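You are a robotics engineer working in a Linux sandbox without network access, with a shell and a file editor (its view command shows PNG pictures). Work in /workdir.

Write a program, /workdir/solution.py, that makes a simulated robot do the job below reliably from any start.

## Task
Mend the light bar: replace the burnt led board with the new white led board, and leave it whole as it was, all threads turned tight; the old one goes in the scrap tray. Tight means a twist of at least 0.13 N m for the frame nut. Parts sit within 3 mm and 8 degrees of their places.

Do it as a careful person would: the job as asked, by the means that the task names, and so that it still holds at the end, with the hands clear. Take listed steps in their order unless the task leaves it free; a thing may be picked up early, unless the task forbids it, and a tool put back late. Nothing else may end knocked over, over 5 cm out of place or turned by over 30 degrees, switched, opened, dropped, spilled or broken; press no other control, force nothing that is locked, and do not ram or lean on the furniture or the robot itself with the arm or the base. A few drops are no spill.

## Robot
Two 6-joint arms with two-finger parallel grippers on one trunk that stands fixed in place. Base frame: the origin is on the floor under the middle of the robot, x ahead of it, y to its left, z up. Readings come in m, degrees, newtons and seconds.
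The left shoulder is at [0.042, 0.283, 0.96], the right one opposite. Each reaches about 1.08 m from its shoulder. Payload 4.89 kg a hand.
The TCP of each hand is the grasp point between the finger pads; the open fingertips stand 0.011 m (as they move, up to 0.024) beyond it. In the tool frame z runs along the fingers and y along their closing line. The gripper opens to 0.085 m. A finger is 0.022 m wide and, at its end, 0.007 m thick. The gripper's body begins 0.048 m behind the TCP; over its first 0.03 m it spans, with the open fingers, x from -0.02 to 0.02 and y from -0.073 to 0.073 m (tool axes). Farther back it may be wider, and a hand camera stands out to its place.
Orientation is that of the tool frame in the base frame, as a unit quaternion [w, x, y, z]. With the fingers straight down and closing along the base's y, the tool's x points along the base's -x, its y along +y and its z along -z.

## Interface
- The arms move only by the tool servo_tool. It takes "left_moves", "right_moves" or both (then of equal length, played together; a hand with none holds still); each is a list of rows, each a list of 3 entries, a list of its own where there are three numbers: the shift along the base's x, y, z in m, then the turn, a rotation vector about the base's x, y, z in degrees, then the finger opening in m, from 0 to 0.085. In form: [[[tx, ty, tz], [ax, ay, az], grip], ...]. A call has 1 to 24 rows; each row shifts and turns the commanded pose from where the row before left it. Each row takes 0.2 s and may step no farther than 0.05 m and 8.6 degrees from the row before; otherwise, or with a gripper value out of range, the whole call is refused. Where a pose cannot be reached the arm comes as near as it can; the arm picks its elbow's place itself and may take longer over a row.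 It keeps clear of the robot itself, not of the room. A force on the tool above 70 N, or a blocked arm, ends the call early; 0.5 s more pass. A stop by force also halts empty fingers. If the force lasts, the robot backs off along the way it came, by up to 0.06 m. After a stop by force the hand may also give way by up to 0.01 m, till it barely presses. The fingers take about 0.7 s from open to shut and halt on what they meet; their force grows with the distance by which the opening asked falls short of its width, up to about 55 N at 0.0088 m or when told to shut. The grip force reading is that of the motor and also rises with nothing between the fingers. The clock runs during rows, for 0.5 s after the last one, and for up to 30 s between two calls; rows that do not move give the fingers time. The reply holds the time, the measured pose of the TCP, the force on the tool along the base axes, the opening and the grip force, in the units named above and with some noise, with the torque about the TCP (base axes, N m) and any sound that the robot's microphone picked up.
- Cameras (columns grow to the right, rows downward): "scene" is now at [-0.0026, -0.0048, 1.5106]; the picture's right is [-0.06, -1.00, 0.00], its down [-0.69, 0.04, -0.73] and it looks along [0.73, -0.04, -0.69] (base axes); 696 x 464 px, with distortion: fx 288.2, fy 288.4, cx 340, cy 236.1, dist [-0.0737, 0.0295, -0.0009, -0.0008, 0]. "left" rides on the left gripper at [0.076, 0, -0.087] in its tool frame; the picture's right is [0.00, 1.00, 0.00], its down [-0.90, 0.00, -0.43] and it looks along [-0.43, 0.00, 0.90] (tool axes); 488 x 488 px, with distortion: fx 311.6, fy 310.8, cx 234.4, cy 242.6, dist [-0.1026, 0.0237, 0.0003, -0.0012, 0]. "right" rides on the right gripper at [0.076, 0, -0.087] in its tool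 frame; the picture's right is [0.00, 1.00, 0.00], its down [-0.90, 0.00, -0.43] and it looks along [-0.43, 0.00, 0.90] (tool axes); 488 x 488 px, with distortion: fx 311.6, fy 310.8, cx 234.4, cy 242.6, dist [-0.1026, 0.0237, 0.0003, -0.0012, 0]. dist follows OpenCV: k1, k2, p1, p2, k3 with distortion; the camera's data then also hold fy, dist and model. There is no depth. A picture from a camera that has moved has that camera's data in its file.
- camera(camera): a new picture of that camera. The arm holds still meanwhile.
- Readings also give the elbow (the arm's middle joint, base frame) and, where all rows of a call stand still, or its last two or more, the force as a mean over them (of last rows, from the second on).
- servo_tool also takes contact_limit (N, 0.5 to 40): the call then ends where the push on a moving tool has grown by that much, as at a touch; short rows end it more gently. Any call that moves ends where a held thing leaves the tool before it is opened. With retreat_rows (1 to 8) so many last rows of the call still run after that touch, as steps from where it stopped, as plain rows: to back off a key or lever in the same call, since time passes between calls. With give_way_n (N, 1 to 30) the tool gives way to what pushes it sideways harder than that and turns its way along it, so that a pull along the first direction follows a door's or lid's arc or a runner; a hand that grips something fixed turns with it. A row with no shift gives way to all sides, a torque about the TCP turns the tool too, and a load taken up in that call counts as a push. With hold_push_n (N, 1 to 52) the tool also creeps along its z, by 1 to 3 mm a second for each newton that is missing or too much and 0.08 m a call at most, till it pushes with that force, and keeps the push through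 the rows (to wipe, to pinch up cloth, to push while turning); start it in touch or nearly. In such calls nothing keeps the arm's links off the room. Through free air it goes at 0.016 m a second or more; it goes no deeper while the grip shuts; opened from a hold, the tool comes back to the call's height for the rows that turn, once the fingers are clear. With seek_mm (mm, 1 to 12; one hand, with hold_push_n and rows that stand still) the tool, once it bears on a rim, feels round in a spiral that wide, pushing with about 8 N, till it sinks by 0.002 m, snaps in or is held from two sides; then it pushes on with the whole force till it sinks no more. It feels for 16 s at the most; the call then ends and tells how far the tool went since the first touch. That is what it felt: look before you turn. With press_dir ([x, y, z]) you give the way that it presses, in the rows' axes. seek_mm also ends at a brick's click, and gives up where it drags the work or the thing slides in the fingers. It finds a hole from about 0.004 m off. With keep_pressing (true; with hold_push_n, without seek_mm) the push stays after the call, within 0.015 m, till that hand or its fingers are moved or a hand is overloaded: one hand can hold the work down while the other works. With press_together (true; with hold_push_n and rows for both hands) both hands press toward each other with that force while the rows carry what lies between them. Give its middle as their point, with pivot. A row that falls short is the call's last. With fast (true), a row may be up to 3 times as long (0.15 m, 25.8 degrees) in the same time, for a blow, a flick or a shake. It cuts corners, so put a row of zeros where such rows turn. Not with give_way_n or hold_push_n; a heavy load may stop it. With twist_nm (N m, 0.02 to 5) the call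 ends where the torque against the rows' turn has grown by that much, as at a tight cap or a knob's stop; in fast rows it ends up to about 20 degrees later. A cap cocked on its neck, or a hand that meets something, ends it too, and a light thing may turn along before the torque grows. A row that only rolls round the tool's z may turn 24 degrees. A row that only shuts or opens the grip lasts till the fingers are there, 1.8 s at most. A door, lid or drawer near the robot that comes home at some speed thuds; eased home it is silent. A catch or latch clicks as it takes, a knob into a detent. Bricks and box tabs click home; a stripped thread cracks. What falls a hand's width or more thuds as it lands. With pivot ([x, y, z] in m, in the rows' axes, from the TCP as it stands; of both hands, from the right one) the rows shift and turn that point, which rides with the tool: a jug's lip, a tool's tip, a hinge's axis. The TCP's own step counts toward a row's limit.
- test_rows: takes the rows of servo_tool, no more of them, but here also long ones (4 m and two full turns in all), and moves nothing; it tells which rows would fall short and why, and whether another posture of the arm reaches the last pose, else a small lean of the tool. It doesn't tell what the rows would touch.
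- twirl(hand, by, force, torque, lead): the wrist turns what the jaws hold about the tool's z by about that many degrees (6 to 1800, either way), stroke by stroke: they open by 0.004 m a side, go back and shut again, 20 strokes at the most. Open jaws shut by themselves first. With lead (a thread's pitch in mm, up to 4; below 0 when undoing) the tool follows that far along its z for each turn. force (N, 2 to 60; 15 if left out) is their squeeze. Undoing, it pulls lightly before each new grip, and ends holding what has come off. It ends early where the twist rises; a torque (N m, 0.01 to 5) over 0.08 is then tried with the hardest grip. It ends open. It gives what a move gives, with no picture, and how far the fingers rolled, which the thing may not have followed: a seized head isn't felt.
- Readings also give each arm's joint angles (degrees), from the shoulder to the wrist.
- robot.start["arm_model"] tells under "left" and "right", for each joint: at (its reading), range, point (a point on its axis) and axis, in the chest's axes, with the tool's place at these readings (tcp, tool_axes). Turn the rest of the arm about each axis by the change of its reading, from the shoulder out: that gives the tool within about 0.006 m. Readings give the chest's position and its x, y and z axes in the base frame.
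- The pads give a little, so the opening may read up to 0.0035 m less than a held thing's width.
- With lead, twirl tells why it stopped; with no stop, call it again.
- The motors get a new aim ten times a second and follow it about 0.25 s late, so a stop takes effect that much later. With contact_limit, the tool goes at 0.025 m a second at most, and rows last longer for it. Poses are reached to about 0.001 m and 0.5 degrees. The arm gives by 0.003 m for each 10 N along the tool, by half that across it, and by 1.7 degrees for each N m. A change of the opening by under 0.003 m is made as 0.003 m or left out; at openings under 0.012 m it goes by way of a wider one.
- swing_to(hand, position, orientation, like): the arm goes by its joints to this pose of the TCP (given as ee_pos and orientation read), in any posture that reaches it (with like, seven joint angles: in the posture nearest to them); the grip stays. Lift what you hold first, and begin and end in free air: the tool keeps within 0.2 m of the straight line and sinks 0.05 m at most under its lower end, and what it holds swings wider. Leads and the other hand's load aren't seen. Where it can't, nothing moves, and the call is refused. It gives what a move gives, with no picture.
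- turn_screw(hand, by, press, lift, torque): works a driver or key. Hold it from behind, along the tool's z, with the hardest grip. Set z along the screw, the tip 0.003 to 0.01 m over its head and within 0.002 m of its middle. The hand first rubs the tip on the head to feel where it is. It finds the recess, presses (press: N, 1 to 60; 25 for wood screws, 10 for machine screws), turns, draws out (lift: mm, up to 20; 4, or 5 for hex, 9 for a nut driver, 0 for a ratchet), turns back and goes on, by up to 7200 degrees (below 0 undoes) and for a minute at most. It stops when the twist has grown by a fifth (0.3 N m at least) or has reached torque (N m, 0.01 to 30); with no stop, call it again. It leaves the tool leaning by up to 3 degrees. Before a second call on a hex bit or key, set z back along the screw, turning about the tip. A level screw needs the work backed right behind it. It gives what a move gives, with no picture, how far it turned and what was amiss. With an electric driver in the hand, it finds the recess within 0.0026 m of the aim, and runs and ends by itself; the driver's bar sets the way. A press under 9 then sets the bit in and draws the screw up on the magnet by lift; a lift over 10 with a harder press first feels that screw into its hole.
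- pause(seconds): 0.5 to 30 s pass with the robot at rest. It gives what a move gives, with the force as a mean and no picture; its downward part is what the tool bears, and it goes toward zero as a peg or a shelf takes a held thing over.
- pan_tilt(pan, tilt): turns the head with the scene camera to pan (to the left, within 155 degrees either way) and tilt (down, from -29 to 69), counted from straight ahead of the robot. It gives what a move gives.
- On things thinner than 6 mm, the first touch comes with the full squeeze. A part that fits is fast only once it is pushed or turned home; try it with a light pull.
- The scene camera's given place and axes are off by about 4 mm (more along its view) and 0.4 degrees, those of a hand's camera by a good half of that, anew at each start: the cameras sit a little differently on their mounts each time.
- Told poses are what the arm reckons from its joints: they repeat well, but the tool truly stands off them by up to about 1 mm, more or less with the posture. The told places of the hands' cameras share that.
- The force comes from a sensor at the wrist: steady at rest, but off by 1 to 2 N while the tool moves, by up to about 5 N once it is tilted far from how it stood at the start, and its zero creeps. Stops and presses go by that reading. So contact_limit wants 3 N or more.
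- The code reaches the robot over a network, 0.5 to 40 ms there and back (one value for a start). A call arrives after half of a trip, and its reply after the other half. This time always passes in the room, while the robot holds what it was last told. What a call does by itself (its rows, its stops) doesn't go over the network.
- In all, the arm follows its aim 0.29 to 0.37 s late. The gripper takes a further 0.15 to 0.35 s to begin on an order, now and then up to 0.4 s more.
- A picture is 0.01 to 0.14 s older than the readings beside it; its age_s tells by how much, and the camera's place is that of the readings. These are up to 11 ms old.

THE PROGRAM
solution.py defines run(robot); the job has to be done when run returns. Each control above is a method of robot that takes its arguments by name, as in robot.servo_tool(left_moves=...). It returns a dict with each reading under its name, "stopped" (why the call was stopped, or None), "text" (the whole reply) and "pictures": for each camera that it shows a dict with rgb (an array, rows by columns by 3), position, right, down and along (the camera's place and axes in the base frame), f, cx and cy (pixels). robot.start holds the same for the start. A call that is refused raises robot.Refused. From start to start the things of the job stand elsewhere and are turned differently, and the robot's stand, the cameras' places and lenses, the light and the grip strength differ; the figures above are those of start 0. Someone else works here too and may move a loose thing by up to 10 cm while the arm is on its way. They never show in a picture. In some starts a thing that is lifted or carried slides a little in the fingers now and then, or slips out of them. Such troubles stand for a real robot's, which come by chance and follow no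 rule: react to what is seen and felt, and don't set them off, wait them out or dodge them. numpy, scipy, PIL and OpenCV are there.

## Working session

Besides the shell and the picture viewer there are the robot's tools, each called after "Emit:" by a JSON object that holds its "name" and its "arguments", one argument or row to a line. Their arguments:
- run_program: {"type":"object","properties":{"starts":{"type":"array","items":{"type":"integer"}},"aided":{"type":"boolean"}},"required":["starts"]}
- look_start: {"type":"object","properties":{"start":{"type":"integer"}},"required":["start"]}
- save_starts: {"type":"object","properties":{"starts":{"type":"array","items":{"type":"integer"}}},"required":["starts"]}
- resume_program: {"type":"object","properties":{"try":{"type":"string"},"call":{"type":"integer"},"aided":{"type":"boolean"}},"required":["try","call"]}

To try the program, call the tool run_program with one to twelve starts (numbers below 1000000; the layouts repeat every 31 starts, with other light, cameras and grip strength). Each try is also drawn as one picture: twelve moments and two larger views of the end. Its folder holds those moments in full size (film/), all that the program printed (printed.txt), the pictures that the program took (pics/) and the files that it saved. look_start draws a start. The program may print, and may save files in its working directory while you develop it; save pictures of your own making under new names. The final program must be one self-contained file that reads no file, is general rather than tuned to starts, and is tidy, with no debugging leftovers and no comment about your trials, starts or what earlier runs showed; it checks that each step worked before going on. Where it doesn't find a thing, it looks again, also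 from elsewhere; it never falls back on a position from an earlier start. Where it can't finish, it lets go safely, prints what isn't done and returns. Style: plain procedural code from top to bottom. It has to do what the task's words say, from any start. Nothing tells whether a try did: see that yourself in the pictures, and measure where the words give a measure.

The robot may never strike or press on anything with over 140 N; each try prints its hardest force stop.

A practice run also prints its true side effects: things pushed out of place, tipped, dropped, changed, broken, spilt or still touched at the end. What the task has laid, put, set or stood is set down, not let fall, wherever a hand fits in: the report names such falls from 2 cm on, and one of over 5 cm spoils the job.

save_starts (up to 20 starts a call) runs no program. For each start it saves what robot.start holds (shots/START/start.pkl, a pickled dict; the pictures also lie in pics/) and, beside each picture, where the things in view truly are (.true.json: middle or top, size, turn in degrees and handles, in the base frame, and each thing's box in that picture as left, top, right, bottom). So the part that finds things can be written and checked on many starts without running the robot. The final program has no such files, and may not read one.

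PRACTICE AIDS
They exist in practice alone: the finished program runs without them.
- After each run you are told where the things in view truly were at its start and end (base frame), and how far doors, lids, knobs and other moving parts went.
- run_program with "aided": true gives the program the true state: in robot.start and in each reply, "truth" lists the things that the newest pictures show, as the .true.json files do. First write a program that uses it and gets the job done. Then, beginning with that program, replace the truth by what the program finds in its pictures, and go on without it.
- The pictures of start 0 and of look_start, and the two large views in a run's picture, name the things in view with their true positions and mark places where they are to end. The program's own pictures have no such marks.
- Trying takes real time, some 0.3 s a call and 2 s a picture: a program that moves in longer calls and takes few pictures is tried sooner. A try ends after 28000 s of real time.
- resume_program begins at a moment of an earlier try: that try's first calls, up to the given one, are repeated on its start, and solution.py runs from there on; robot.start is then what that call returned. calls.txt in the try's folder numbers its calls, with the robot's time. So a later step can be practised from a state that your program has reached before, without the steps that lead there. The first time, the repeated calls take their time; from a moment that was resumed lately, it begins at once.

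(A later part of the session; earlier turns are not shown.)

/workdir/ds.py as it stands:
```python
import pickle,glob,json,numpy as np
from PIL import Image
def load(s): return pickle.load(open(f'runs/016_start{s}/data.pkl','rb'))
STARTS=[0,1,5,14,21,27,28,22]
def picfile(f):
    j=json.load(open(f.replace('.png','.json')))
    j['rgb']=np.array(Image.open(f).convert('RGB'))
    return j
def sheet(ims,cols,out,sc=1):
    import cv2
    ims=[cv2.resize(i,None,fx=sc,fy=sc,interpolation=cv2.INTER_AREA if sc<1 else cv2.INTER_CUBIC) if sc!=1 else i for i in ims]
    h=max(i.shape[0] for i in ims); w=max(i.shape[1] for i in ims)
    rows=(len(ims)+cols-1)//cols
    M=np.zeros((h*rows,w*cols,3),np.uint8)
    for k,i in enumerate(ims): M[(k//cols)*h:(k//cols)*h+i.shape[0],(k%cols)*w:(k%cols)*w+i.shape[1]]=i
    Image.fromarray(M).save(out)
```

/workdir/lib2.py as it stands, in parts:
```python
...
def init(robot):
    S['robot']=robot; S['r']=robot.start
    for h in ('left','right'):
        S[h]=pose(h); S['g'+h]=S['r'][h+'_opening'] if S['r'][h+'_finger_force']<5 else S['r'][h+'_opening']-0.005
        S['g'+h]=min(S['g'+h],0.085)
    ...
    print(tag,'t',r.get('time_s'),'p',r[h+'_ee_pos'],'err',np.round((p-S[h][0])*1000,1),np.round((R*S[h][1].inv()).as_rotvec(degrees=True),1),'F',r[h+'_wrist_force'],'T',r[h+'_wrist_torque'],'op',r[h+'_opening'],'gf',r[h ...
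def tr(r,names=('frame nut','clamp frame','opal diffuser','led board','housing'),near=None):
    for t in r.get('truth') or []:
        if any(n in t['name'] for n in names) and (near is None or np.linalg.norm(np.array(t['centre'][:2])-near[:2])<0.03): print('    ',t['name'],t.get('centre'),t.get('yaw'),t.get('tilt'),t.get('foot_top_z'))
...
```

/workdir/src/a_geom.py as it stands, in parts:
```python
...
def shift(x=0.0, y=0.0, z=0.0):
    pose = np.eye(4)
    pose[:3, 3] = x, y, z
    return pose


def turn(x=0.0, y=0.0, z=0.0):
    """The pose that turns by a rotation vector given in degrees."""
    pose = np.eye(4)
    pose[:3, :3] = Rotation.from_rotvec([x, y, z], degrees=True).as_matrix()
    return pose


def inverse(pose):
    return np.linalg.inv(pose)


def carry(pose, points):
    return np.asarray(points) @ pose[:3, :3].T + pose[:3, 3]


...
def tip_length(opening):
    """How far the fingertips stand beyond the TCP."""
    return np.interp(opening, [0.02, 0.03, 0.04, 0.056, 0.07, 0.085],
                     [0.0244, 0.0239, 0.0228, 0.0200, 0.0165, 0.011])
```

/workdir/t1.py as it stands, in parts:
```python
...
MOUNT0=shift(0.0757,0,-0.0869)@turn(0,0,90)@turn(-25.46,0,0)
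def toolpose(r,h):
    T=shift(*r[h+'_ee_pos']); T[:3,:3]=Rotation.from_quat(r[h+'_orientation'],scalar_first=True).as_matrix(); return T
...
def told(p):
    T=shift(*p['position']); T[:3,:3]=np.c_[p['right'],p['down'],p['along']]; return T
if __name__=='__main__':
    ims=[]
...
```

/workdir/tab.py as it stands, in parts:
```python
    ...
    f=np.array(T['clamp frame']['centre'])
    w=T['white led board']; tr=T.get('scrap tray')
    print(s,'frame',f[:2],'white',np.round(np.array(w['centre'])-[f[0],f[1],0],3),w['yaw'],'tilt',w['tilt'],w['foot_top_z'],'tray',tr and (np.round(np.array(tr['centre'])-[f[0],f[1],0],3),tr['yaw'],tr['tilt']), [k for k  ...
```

View /workdir/a.png

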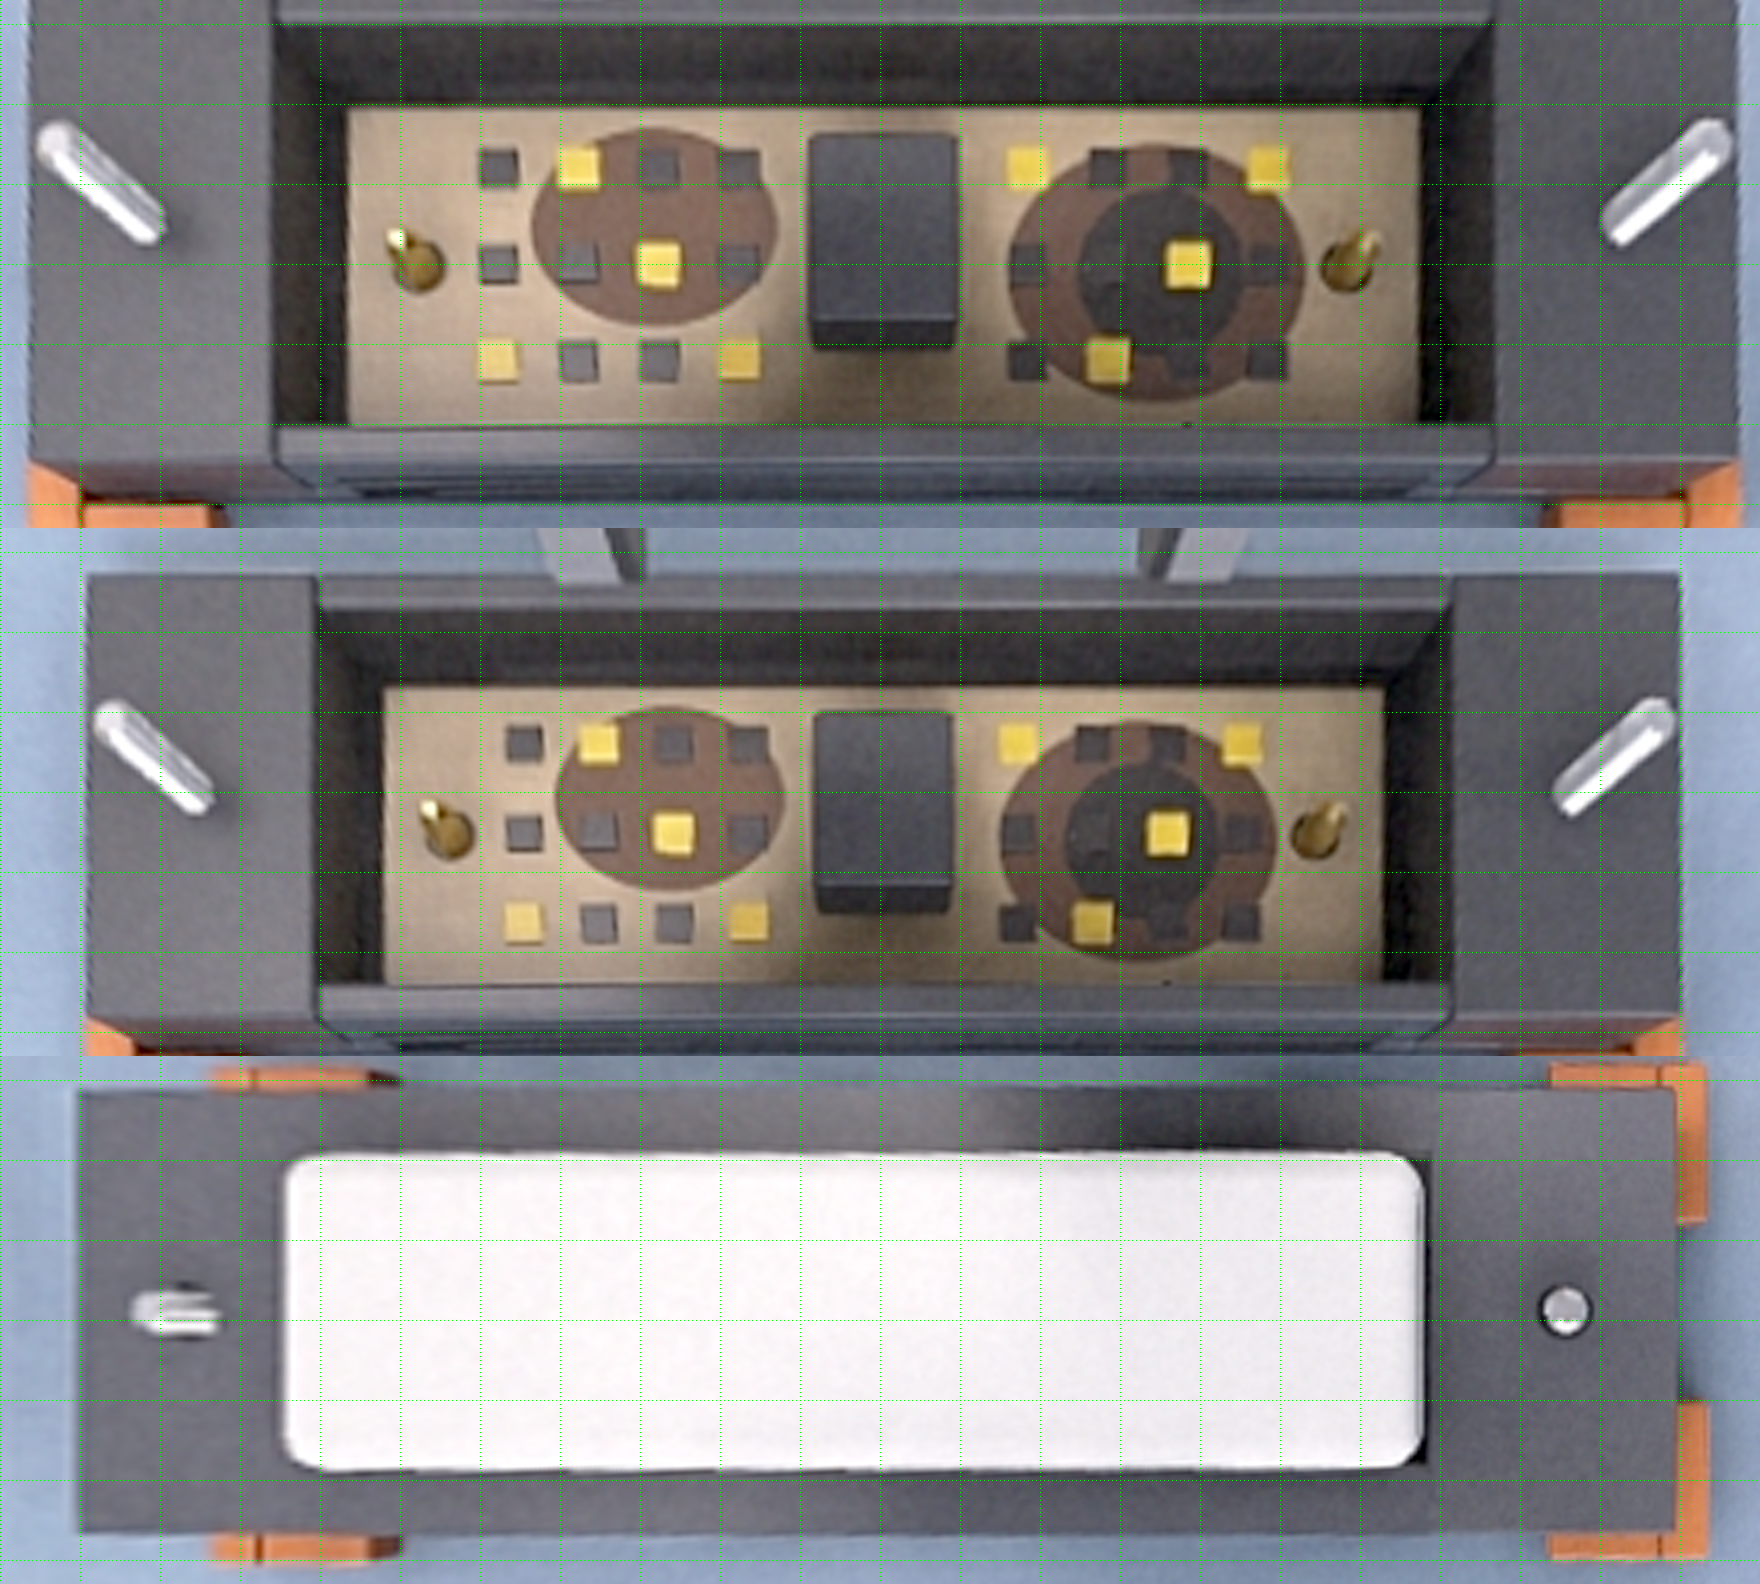

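```bash
cd /workdir && cat > src/b_shapes.py <<'E'
# ---------------------------------------------------------------- shapes of the parts
# A shape is a list of convex pieces (material, corner points), in the order in which they cover
# each other. Its origin is the middle of its underside and its x runs along its length.

MAT, DARK, WHITE, RED, YELLOW, ORANGE, TAN, HOLE, UNSURE = range(9)


def box(x, y, z):
    return np.array([(a, b, c) for a in x for b in y for c in z]) / 1000


def disc(x, y, z, radius):
    angles = np.linspace(0, 2 * np.pi, 24, endpoint=False)
    return np.array([(x + radius * np.cos(a), y + radius * np.sin(a), c) for a in angles for c in z]) / 1000


def rounded(length, width, z, radius):
    return np.vstack([disc(a * (length / 2 - radius), b * (width / 2 - radius), z, radius)
                      for a in (-1, 1) for b in (-1, 1)])


def ring(material, outer, inner, z):
    """A rectangular ring, given by the half sizes of its outside and of its opening."""
    (ox, oy), (ix, iy) = outer, inner
    return ([(material, box((-ox, ox), (s * iy, s * oy), z)) for s in (-1, 1)]
            + [(material, box((s * ix, s * ox), (-oy, oy), z)) for s in (-1, 1)])


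def dome(foot):
    arc = np.radians([0, 22, 45, 68, 90])
    layers = [rounded(136 - 8 * (1 - np.cos(a)), 38 - 8 * (1 - np.cos(a)), [18 + 4 * np.sin(a)], 4 * np.cos(a))
              for a in arc]
    return [(WHITE, np.vstack(layers + [rounded(136, 38, [foot], 4)]))]


def placed(shape, pose):
    return [(material, carry(pose, points)) for material, points in shape]


def studs(foot):
    return [(UNSURE, disc(x, 0, (foot, 38), 3)) for x in (-86, 86)]


LEDS = [box((s * x - 2.5, s * x + 2.5), (y - 2.5, y + 2.5), (2, 2.6))
        for s in (-1, 1) for x in (18, 28, 38, 48) for y in (-12, 0, 12)]
PLATE = box((-67, 67), (-20, 20), (0, 2))
BLOCK = [(DARK, box((-9, 9), (-11, 11), (2, 13)))]
PIN_HOLES = [(UNSURE, disc(x, 0, [2], 3.3)) for x in (-58, 58)]
NEW_BOARD = [(WHITE, PLATE)] + [(YELLOW, led) for led in LEDS] + PIN_HOLES + BLOCK
OLD_BOARD = ([(TAN, PLATE)] + [(UNSURE, box((s * 12, s * 53), (-17, 17), [2])) for s in (-1, 1)]
             + PIN_HOLES + BLOCK)
FLANGE = [(WHITE, box((-96, 96), (-25, 25), (0, 3)))]
DIFFUSER = FLANGE + [(HOLE, disc(x, 0, [3], 3.2)) for x in (-86, 86)] + dome(3)
FRAME_RING = ring(DARK, (100, 28), (69, 20), (0, 10))
FRAME = FRAME_RING + [(UNSURE, disc(x, 0, [10], 3.3)) for x in (-86, 86)]
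NUT = [(RED, disc(0, 0, (0, 12), 6)), (RED, disc(0, 0, (12, 21), 10.2))]
TRAY = [(YELLOW, rounded(180, 85, (0, 26), 7))]
BODY = [(DARK, box((-100, 100), (-28, 28), (0, 20)))]
RIM = ring(DARK, (100, 28), (71, 23.5), [20])
JIG = [(ORANGE, box((a * x0, a * 107), (b * y0, b * 35), (0, 8)))
       for a in (-1, 1) for b in (-1, 1) for x0, y0 in ((84, 29), (101, 10))]

BOARD_SEAT = shift(z=0.006)
DIFFUSER_SEAT = shift(z=0.020)
FRAME_SEAT = shift(z=0.023)
NUT_SEATS = [shift(x, 0, 0.033) for x in (0.086, -0.086)]

EMPTY_BAR = JIG + BODY + studs(20)
BAR_WITH_OLD = JIG + BODY + placed(OLD_BOARD, BOARD_SEAT) + RIM + studs(20)
BAR_WITH_NEW = JIG + BODY + placed(NEW_BOARD, BOARD_SEAT) + RIM + studs(20)
BAR_WITH_DIFFUSER = JIG + BODY + placed(FLANGE + dome(3), DIFFUSER_SEAT) + studs(23)
BAR_WITH_FRAME = JIG + BODY + placed(FRAME_RING, FRAME_SEAT) + placed(dome(13), DIFFUSER_SEAT) + studs(33)
WHOLE_BAR = BAR_WITH_FRAME + placed(NUT, NUT_SEATS[0]) + placed(NUT, NUT_SEATS[1])


def pads(opening):
    """The rubber pads on their metal plates, in the tool frame."""
    y, tip = 500 * opening, 1000 * tip_length(opening)
    return [piece for s in (-1, 1) for piece in (
        (UNSURE, box((-8, 8), (s * (y + 6), s * (y + 17)), (tip - 60, tip - 7))),
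        (UNSURE, box((-11, 11), (s * (y + 3), s * (y + 8)), (tip - 37.5, tip + 1))),
        (DARK, box((-11, 11), (s * y, s * (y + 1.3)), (tip - 37.5, tip))))]


def gripper(opening):
    """Pieces that cover the gripper with a small margin, in the tool frame."""
    y, tip = 500 * opening, 1000 * tip_length(opening)
    pieces = [box((-30, 23), (-45, 45), (-80, -46))]
    for s in (-1, 1):
        knuckle = box((-15, 15), (s * (y + 2), s * (y + 27)), (tip - 50, tip - 36))
        pieces += [box((-12, 12), (s * (y - 0.7), s * (y + 9)), (tip - 39, tip + 1)),
                   box((-8, 8), (s * y, s * (y + 16)), (tip - 45, tip - 7)),
                   np.vstack([knuckle, box((-20, 20), (s * 8, s * 80), (-75, -60))]),
                   np.vstack([knuckle, box((-15, 15), (s * (y + 20), s * (y + 58)), (tip - 75, tip - 58))])]
    return [(UNSURE, piece) for piece in pieces]


E
cat > src/c_view.py <<'E'
# ---------------------------------------------------------------- pictures

def pixels(view, points):
    q = carry(view['from_base'], points)
    return q[..., :2] / np.maximum(q[..., 2:], 0.005) * view['f'] + view['middle']


def outline(view, points):
    """The pixels of the points, and which of them lie on their hull, in turn."""
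    uv = pixels(view, points)
    return uv, cv2.convexHull(uv.astype(np.float32), returnPoints=False)[:, 0]


def paint(view, shape, pose):
    """A picture that holds, for each pixel, the material of the shape seen there, or -1."""
    labels = np.full(view['rgb'].shape[:2], -1, np.int16)
    for material, points in shape:
        uv, hull = outline(view, carry(pose, points))
        cv2.fillConvexPoly(labels, np.round(uv[hull] * 16).astype(np.int32), material, shift=4)
    return labels


def undistort(picture, pose):
    """A view: the picture without its distortion, with the camera's pose."""
    rows, columns = picture['rgb'].shape[:2]
    size = (columns + 60, rows + 60)
    f, middle = picture['f'], np.array([picture['cx'] + 30, picture['cy'] + 30])
    lens = np.array([[f, 0, picture['cx']], [0, picture.get('fy', f), picture['cy']], [0, 0, 1]])
    plain = np.array([[f, 0, middle[0]], [0, f, middle[1]], [0, 0, 1]])
    u, v = cv2.initUndistortRectifyMap(lens, np.array(picture.get('dist', [0] * 5), float), None, plain,
                                       size, cv2.CV_32FC1)
    rgb = cv2.remap(np.float32(picture['rgb']), u, v, cv2.INTER_CUBIC, borderMode=cv2.BORDER_REPLICATE)
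    hidden = (u < 2) | (v < 2) | (u > columns - 3) | (v > rows - 3)
    return dict(rgb=cv2.GaussianBlur(rgb, (0, 0), 0.7).clip(1, 255), hidden=hidden, f=f, middle=middle,
                pose=pose, from_base=inverse(pose))


E
cat > t2.py <<'E'
from t1 import *
for f in 'b_shapes c_view'.split(): exec(open(f'src/{f}.py').read())
def truthpose(x,name,i=0):
    t=[t for t in x['truth'] if t['name']==name]
    if len(t)<=i: return None
    t=t[i]; return shift(*t['centre'])@turn(z=t['yaw'])@shift(z=-t['size'][2]/2),t
def barpose(x): return truthpose(x,'clamp frame')[0]@inverse(FRAME_SEAT)
def edges_of(lab): return (lab!=np.roll(lab,1,0))|(lab!=np.roll(lab,1,1))
def dview(x):
    h=x['cam']
    if h=='scene': return undistort(x['pic'],told(x['pic']))
    T=toolpose(x['read'],h); v=undistort(x['pic'],T@MOUNT0); v['tool']=T; v['opening']=x['read'][h+'_opening']
    v['hidden']|=paint(v,gripper(v['opening']),T)>=0
    return v
if __name__=='__main__':
    D=load(0)['D']; ims=[]
    for i in (2,3,4,6,10,11):
        x=D[i]; v=dview(x); im=(255*(v['rgb']/255)**.6).astype(np.uint8)
        im[edges_of(paint(v,WHOLE_BAR,barpose(x)))&~v['hidden']]=(0,255,0); im[edges_of(v['hidden'])]=(255,0,255)
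        ims.append(im)
    sheet(ims,3,'a.png',1.1)
    rows={}
    for s in STARTS:
        for x in load(s)['D']:
            if x['tag'] not in('scene','survey','bar','board','tray'): continue
            v=dview(x); B=barpose(x)
            shape=[(MAT,box((-360,360),(-50,140),[0]))]
            L=paint(v,shape,B@turn(z=180))
            l=paint(v,WHOLE_BAR,B); L[l>=0]=l[l>=0]
            t=truthpose(x,'scrap tray')
            if t: l=paint(v,TRAY,t[0]); L[l>=0]=l[l>=0]
            L[v['hidden']]=-1
            c={}
            for m in (MAT,DARK,WHITE,RED,YELLOW,ORANGE):
                k=ndimage.binary_erosion(L==m,iterations=2 if x['tag']!='scene' else 1)
                if k.sum()>3: c[m]=np.median(v['rgb'][k],0)
            rows.setdefault((s,x['cam']),[]).append(c)
    for k,cs in rows.items():
        mats=np.array([c[MAT] for c in cs]); 
        print(k,'mat',np.median(mats,0).round(),'range',mats[:,1].min().round(),mats[:,1].max().round(),*[np.median([c[m]/c[MAT]*[130,160,200] for c in cs if m in c] or [[0,0,0]],0).astype(int) for m in (DARK,WHITE,RED,YELLOW,ORANGE)])
E
python3 t2.py
```

```text
(0, 'scene') mat [147. 171. 201.] range 171.0 171.0 [38 41 53] [213 221 238] [69 28 34] [0 0 0] [0 0 0]
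(0, 'left') mat [137. 161. 194.] range 147.0 174.0 [59 62 73] [230 233 244] [144  22  27] [176 141  43] [169  94  54]
(0, 'right') mat [132. 164. 194.] range 155.0 174.0 [40 41 50] [213 216 234] [73  8 14] [191 160  59] [147  80  45]
(1, 'scene') mat [138. 178. 222.] range 178.0 178.0 [39 43 57] [229 226 228] [106  26  32] [0 0 0] [0 0 0]
(1, 'left') mat [124. 154. 191.] range 149.0 181.0 [59 61 74] [243 243 251] [148  22  28] [181 144  44] [170  94  52]
(1, 'right') mat [116. 148. 181.] range 141.0 155.0 [41 44 56] [228 225 238] [109  14  20] [185 152  56] [150  83  49]
(5, 'scene') mat [121. 151. 185.] range 151.0 151.0 [39 44 57] [232 234 245] [96 22 29] [0 0 0] [0 0 0]
(5, 'left') mat [116. 153. 198.] range 134.0 165.0 [62 65 75] [234 234 241] [149  23  29] [159 124  36] [167  87  51]
(5, 'right') mat [125. 148. 174.] range 134.0 155.0 [41 42 50] [234 236 245] [91 18 23] [187 156  54] [133  77  44]
(14, 'scene') mat [132. 163. 204.] range 163.0 163.0 [64 65 70] [113 120 136] [55 40 49] [0 0 0] [116 130 162]
(14, 'left') mat [122. 149. 191.] range 127.0 164.0 [62 65 78] [245 245 248] [150  27  35] [189 150  43] [136  83  52]
(14, 'right') mat [128. 161. 200.] range 138.0 163.0 [39 42 49] [204 206 220] [86 29 37] [180 148  53] [103  83  58]
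(21, 'scene') mat [141. 170. 201.] range 170.0 170.0 [38 42 55] [220 224 238] [109  31  38] [0 0 0] [126 109 121]
(21, 'left') mat [145. 176. 215.] range 152.0 189.0 [58 62 73] [227 229 236] [143  22  28] [178 143  44] [164  92  60]
(21, 'right') mat [144. 171. 201.] range 148.0 181.0 [44 46 57] [218 219 236] [98 13 19] [184 157  58] [171  90  50]
(27, 'scene') mat [152. 156. 178.] range 156.0 156.0 [36 38 48] [216 239 247] [101  23  26] [0 0 0] [0 0 0]
(27, 'left') mat [124. 151. 191.] range 139.0 175.0 [61 63 77] [237 240 245] [153  29  36] [89 70 33] [151  88  57]
(27, 'right') mat [111. 131. 153.] range 121.0 135.0 [33 33 41] [192 192 206] [58  9 12] [181 147  51] [108  62  44]
(28, 'scene') mat [134. 157. 189.] range 157.0 157.0 [37 39 50] [227 233 244] [86 27 33] [0 0 0] [0 0 0]
(28, 'left') mat [127. 150. 186.] range 136.0 162.0 [58 61 73] [241 244 252] [151  23  28] [185 145  43] [167  94  56]
(28, 'right') mat [140. 172. 210.] range 143.0 176.0 [41 43 51] [230 233 243] [84 11 13] [185 154  55] [104  75  54]
(22, 'scene') mat [135. 172. 216.] range 172.0 172.0 [39 46 58] [228 229 233] [96 28 37] [0 0 0] [0 0 0]
(22, 'left') mat [129. 161. 207.] range 151.0 187.0 [60 62 75] [235 233 236] [142  19  27] [170 133  40] [171  92  52]
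(22, 'right') mat [137. 174. 211.] range 146.0 186.0 [44 45 52] [147 145 154] [72 19 27] [184 153  57] [121  85  58]
```

View /workdir/a.png

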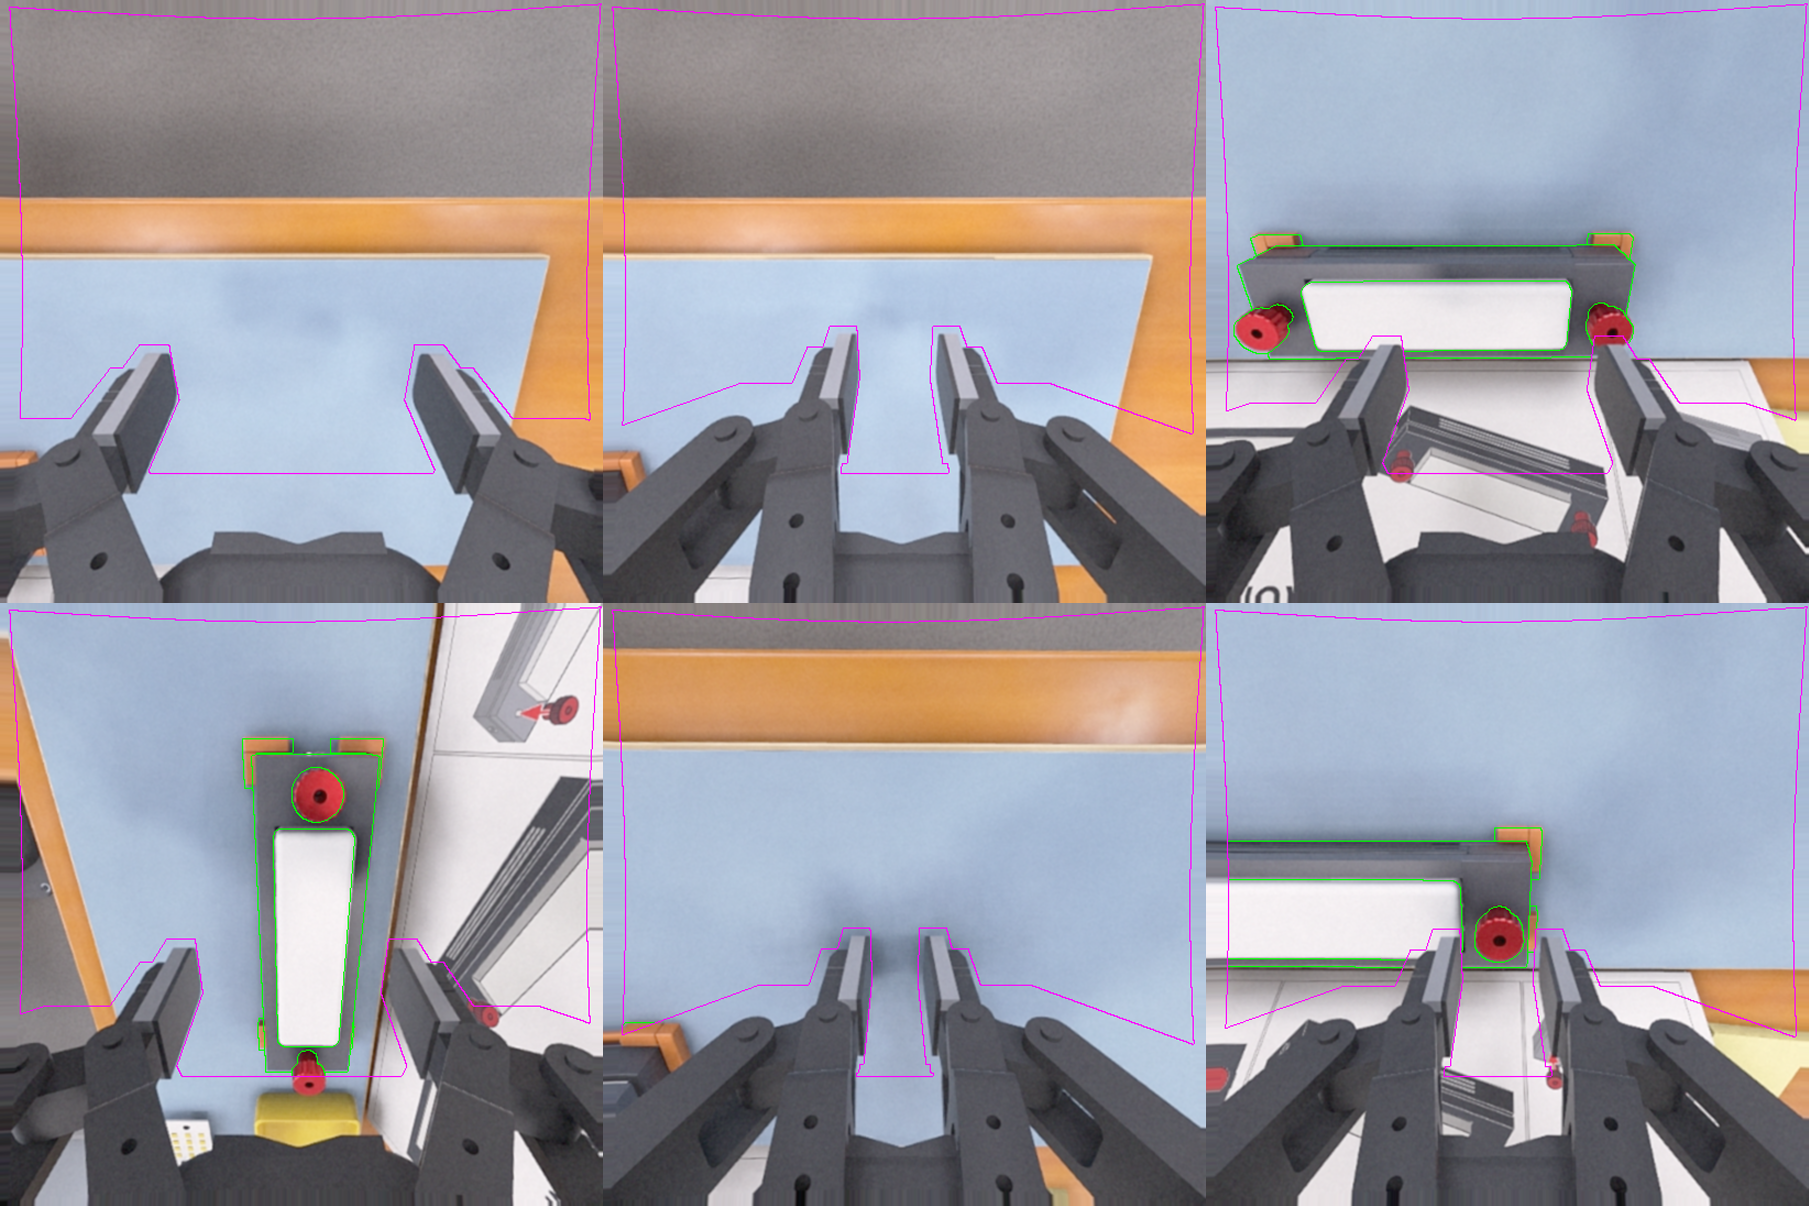

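```bash
cd /workdir && python3 - <<'E'
s=open('src/b_shapes.py').read()
a=s.index('def gripper(opening)')
s=s[:a]+'''def gripper(opening):
    """Pieces that cover the gripper with a small margin, in the tool frame."""
    y, tip = 500 * opening, 1000 * tip_length(opening)
    pieces = [box((-30, 11), (-45, 45), (-80, -48))]
    for s in (-1, 1):
        knuckle = box((-13, 13), (s * (y + 3), s * (y + 19)), (tip - 52, tip - 39))
        elbow = box((-8, 8), (s * (y + 20), s * (y + 38)), (tip - 52, tip - 40))
        pieces += [box((-11.5, 11.5), (s * (y - 0.5), s * (y + 8.5)), (tip - 39, tip)),
                   box((-8, 8), (s * y, s * (y + 15)), (tip - 45, tip - 8)),
                   np.vstack([knuckle, box((-18, 18), (s * 10, s * 40), (-70, -58))]),
                   np.vstack([elbow, box((-12, 12), (s * 30, s * 90), (-80, -62))])]
    return [(UNSURE, piece) for piece in pieces]


'''
open('src/b_shapes.py','w').write(s)
s=open('src/c_view.py').read()
a=s.index('def paint'); b=s.index('def undistort')
s=s[:a]+'''def paint(view, shape, pose):
    """A picture that holds, for each pixel, the number of the piece seen there, or -1."""
    pieces = np.full(view['rgb'].shape[:2], -1, np.int16)
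    for number, (_, points) in enumerate(shape):
        uv, hull = outline(view, carry(pose, points))
        cv2.fillConvexPoly(pieces, np.round(uv[hull] * 16).astype(np.int32), number, shift=4)
    return pieces


def materials(shape, pieces):
    return np.array([material for material, _ in shape] + [-1])[pieces]


'''+s[b:]+'''# Mean and spread of each material's log brightness, log red over green and log blue over green.
COLOURS = {MAT: ((5.0, -0.21, 0.22), (0.40, 0.065, 0.075)),
           DARK: ((3.8, -0.03, 0.11), (0.42, 0.10, 0.13)),
           WHITE: ((5.35, 0.0, 0.03), (0.36, 0.05, 0.06)),
           RED: ((4.2, 1.35, 0.12), (0.60, 0.42, 0.20)),
           YELLOW: ((5.0, 0.14, -0.95), (0.45, 0.10, 0.33)),
           ORANGE: ((4.7, 0.55, -0.65), (0.45, 0.12, 0.30)),
           TAN: ((4.8, 0.15, -0.27), (0.42, 0.07, 0.11))}
MAT_COLOUR = np.array([130.0, 160.0, 200.0])


def mat_gain(view):
    """The gains that give the blue mat its own colour, or None where the view shows too little of it."""
    red, green, blue = np.moveaxis(view['rgb'], 2, 0)
    mat = (blue > 1.12 * red) & (blue > 1.06 * green) & (green > 90) & ~view['hidden']
    if mat.sum() < 1000:
        return None
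    return MAT_COLOUR / np.median(view['rgb'][mat], axis=0)


def classify(view, gain):
    """Adds to the view how likely each pixel is to show each material."""
    rgb = view['rgb'] * np.float32(gain)
    logs = np.log(rgb + 8)
    features = np.dstack([np.log(rgb.mean(axis=2) + 8), logs[..., 0] - logs[..., 1], logs[..., 2] - logs[..., 1]])
    likely = np.array([np.exp(-0.5 * (((features - np.float32(mean)) / np.float32(spread)) ** 2).sum(axis=2))
                       for mean, spread in COLOURS.values()])
    likely /= likely.sum(axis=0) + 0.002
    view['likely'] = np.concatenate([likely, 1 - likely[[WHITE]]])
    return view


def edge_points(view, shape, pose):
    """Points of the shape on its visible edges, their outward normals in the picture and their materials."""
    pieces = paint(view, shape, pose)
    labels = materials(shape, pieces)
    labels[view['hidden']] = UNSURE
    found = [np.zeros((0, 7))]
    for number, (material, points) in enumerate(shape):
        if material == UNSURE:
            continue
        uv, hull = outline(view, carry(pose, points))
        loop = np.append(hull, hull[0])
        sides = np.diff(uv[loop], axis=0)
        lengths = np.linalg.norm(sides, axis=1) + 1e-9
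        ends = np.cumsum(lengths)
        along = np.arange(1.5, min(ends[-1], 4000), 3.0)
        side = np.searchsorted(ends, along)
        back = ((ends[side] - along) / lengths[side])[:, None]
        on_edge = points[loop[side]] * back + points[loop[side + 1]] * (1 - back)
        normals = sides[side, ::-1] * [1, -1] / lengths[side, None]
        found.append(np.column_stack([on_edge, normals, np.full((len(side), 2), (material, number))]))
    found = np.vstack(found)
    uv = pixels(view, carry(pose, found[:, :3]))
    inside, outside = ((uv + step * found[:, 3:5]).T[::-1] for step in (-1.2, 1.5))
    own = ndimage.map_coordinates(np.where(view['hidden'], -1, pieces), inside, order=0, cval=-1) == found[:, 6]
    beyond = ndimage.map_coordinates(labels, outside, order=0, cval=UNSURE)
    found = found[own & (beyond != found[:, 5]) & (beyond != UNSURE)]
    return found[:, :3], found[:, 3:5], found[:, 5].astype(int)


def find_edges(view, uv, normals, material, reach):
    """How far along each normal its material ends in the picture, and how clearly (0 to 1)."""
    steps = np.arange(-reach - 2.5, reach + 2.6, 0.5)
    line = np.float32(uv[:, None] + normals[:, None] * steps[:, None])
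    rgb = cv2.remap(view['rgb'], line, None, cv2.INTER_LINEAR, borderMode=cv2.BORDER_REPLICATE)
    layer = np.broadcast_to(material[:, None], line.shape[:2])
    likely = ndimage.map_coordinates(view['likely'], [layer, line[..., 1], line[..., 0]], order=1, mode='nearest')
    slope = np.linalg.norm(rgb[:, 6:-2] - rgb[:, 2:-6], axis=2)
    before, here, after = slope[:, :-2], slope[:, 1:-1], slope[:, 2:]
    clear = (likely[:, :-10] - likely[:, 10:]).clip(0, 1) * (here >= before) * (here > after) * (here > 10)
    best = np.argmax(clear * np.sqrt(here) * np.exp(-0.7 * (steps[5:-5] / reach) ** 2), axis=1)
    before, here, after, clear = (a[np.arange(len(uv)), best] for a in (before, here, after, clear))
    return steps[5:-5][best] + 0.25 * (after - before) / np.maximum(2 * here - before - after, 1e-3), clear


def nudged(pose, change):
    """The pose moved along its own axes (mm) and turned about them (degrees)."""
    return pose @ shift(*change[:3] / 1000) @ turn(*change[3:6])


def fit(view, shape, guess, spread, reaches=(12, 8, 5, 3, 2)):
    """Lays the shape's edges on those in the picture.

    spread says how far the guess may be off (mm and degrees, in its own axes). Returns the pose and
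    the share of the shape's visible edges that lie on an edge of the right material.
    """
    change, share = np.zeros(7), 0.0
    stiffness = np.diag(1 / np.append(spread, 0.3) ** 2)
    for reach in reaches:
        points, normals, material = edge_points(view, shape, nudged(guess, change))
        if len(points) < 12:
            return guess, 0.0

        def across(c):
            return (pixels(view, carry(nudged(guess, c), points)) * normals).sum(axis=1) + c[6]

        uv = pixels(view, carry(nudged(guess, change), points))
        offsets, clear = find_edges(view, uv, normals, material, reach)
        wanted = (uv * normals).sum(axis=1) + offsets
        slopes = np.column_stack([(across(change + step) - across(change)) / 0.01 for step in 0.01 * np.eye(7)])
        for scale in np.array([0.6, 0.4, 0.3, 0.25]) * reach:
            miss = wanted - across(change)
            weights = 0.25 * clear / (1 + (miss / scale) ** 2) ** 2 / max(scale, 0.6) ** 2
            change = change + np.linalg.solve(slopes.T @ (slopes * weights[:, None]) + stiffness,
                                              slopes.T @ (weights * miss) - stiffness @ change)
        share = np.mean((clear > 0.3) & (np.abs(wanted - across(change)) < 1.3))
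    return nudged(guess, change), share


'''
open('src/c_view.py','w').write(s)
E
cat > t3.py <<'E'
from t2 import *
import time
def overlay(v,shape,T,reach=3,sc=2,crop=True):
    im=(255*(v['rgb']/255)**.7).astype(np.uint8); im=cv2.resize(im,None,fx=sc,fy=sc,interpolation=cv2.INTER_CUBIC)
    P,n,m=edge_points(v,shape,T); uv=pixels(v,carry(T,P))
    if len(P)==0: return im
    o,c=find_edges(v,uv,n,m,reach)
    for p,nn,oo,cc in zip(uv,n,o,c):
        q=tuple(np.round((p+.5)*sc-.5).astype(int)); col=(0,255,0) if cc>.3 and abs(oo)<1.3 else (255,0,255) if cc>.3 else (0,0,255)
        cv2.circle(im,q,1,col,-1)
    if crop:
        a=np.maximum((uv.min(0)-15)*sc,0).astype(int); b=((uv.max(0)+15)*sc).astype(int); im=im[a[1]:b[1],a[0]:b[0]]
    return im
def cview(x,mount=None):
    v=dview(x)
    if mount is not None:
        v['pose']=v['tool']@mount; v['from_base']=inverse(v['pose'])
    g=mat_gain(v); return classify(v,np.ones(3) if g is None else g)
def calib(x,sp=(4,4,4,.01,.01,.01)):
    h=x['cam']; v=undistort(x['pic'],MOUNT0); classify(v,mat_gain(v))
    T,sh=fit(v,pads(x['read'][h+'_opening']),np.eye(4),sp,(20,14,8,5,3,2))
    return inverse(T)@MOUNT0,T,sh,v
def dif(T,T0): 
    D=inverse(T0)@T; return np.r_[D[:3,3]*1000,Rotation.from_matrix(D[:3,:3]).as_rotvec(degrees=True)]
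if __name__=='__main__':
    ims=[]
    for s in STARTS:
        D=load(s)['D']
        for i in (2,3,10,15):
            t=time.time(); M,T,sh,v=calib(D[i]); print(s,i,D[i]['read'][D[i]['cam']+'_opening'],dif(T,np.eye(4))[:3],round(sh,2),round(time.time()-t,2))
            if s in(0,27): ims.append(overlay(v,pads(D[i]['read'][D[i]['cam']+'_opening']),T,sc=3))
    sheet(ims,2,'a.png',0.9)
E
sed -i 's/L=paint(v,shape,B@turn(z=180))/L=materials(shape,paint(v,shape,B@turn(z=180)))/' t2.py; python3 t3.py
```

```text
0 2 0.0853 [0.29 1.17 0.14] 0.89 0.18
0 3 0.0303 [ 0.85  1.16 -0.49] 0.81 0.15
0 10 0.0204 [ 0.97  1.13 -0.43] 0.71 0.14
0 15 0.0853 [-0.11 -1.61 -0.23] 0.87 0.15
1 2 0.0852 [-0.04  1.23  0.43] 0.87 0.17
1 3 0.0297 [-0.06  1.15  0.46] 0.82 0.15
1 10 0.0195 [ 1.02  1.13 -0.34] 0.69 0.15
1 15 0.0852 [-1.91  0.58  2.46] 0.62 0.16
5 2 0.0853 [0.68 0.59 1.07] 0.87 0.17
5 3 0.0299 [1.67 0.58 0.13] 0.8 0.15
5 10 0.02 [1.82 0.54 0.11] 0.69 0.14
5 15 0.0853 [1.16 2.04 1.05] 0.76 0.15
14 2 0.0852 [1.97 1.72 1.73] 0.87 0.16
14 3 0.0299 [2.1  1.76 1.57] 0.81 0.13
14 10 0.0201 [1.79 1.74 1.91] 0.71 0.15
14 15 0.0852 [ 2.38  1.84 -2.56] 0.79 0.13
21 2 0.0852 [0.51 0.81 0.67] 0.88 0.13
21 3 0.0303 [1.1  0.74 0.05] 0.82 0.14
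21 10 0.0204 [1.31 0.73 0.04] 0.67 0.15
21 15 0.0852 [-0.26  0.8   2.88] 0.84 0.14
27 2 0.0853 [2.21 1.04 1.65] 0.86 0.15
27 3 0.0299 [2.59 1.01 1.13] 0.79 0.14
27 10 0.02 [ 2.11  0.99 -1.55] 0.68 0.15
27 15 0.0853 [ 1.5  -3.07 -4.23] 0.46 0.15
28 2 0.0853 [0.11 1.14 2.21] 0.88 0.14
28 3 0.0296 [0.57 1.07 1.8 ] 0.82 0.13
28 10 0.0195 [1.35 1.06 1.33] 0.68 0.13
28 15 0.0853 [ 0.17  1.88 -1.76] 0.83 0.17
22 2 0.0851 [ 0.82  1.08 -2.4 ] 0.87 0.15
22 3 0.0301 [ 1.23  1.04 -2.84] 0.81 0.14
22 10 0.02 [ 2.04  1.01 -3.4 ] 0.67 0.14
22 15 0.0851 [ 0.72 -2.19 -4.2 ] 0.73 0.14
```

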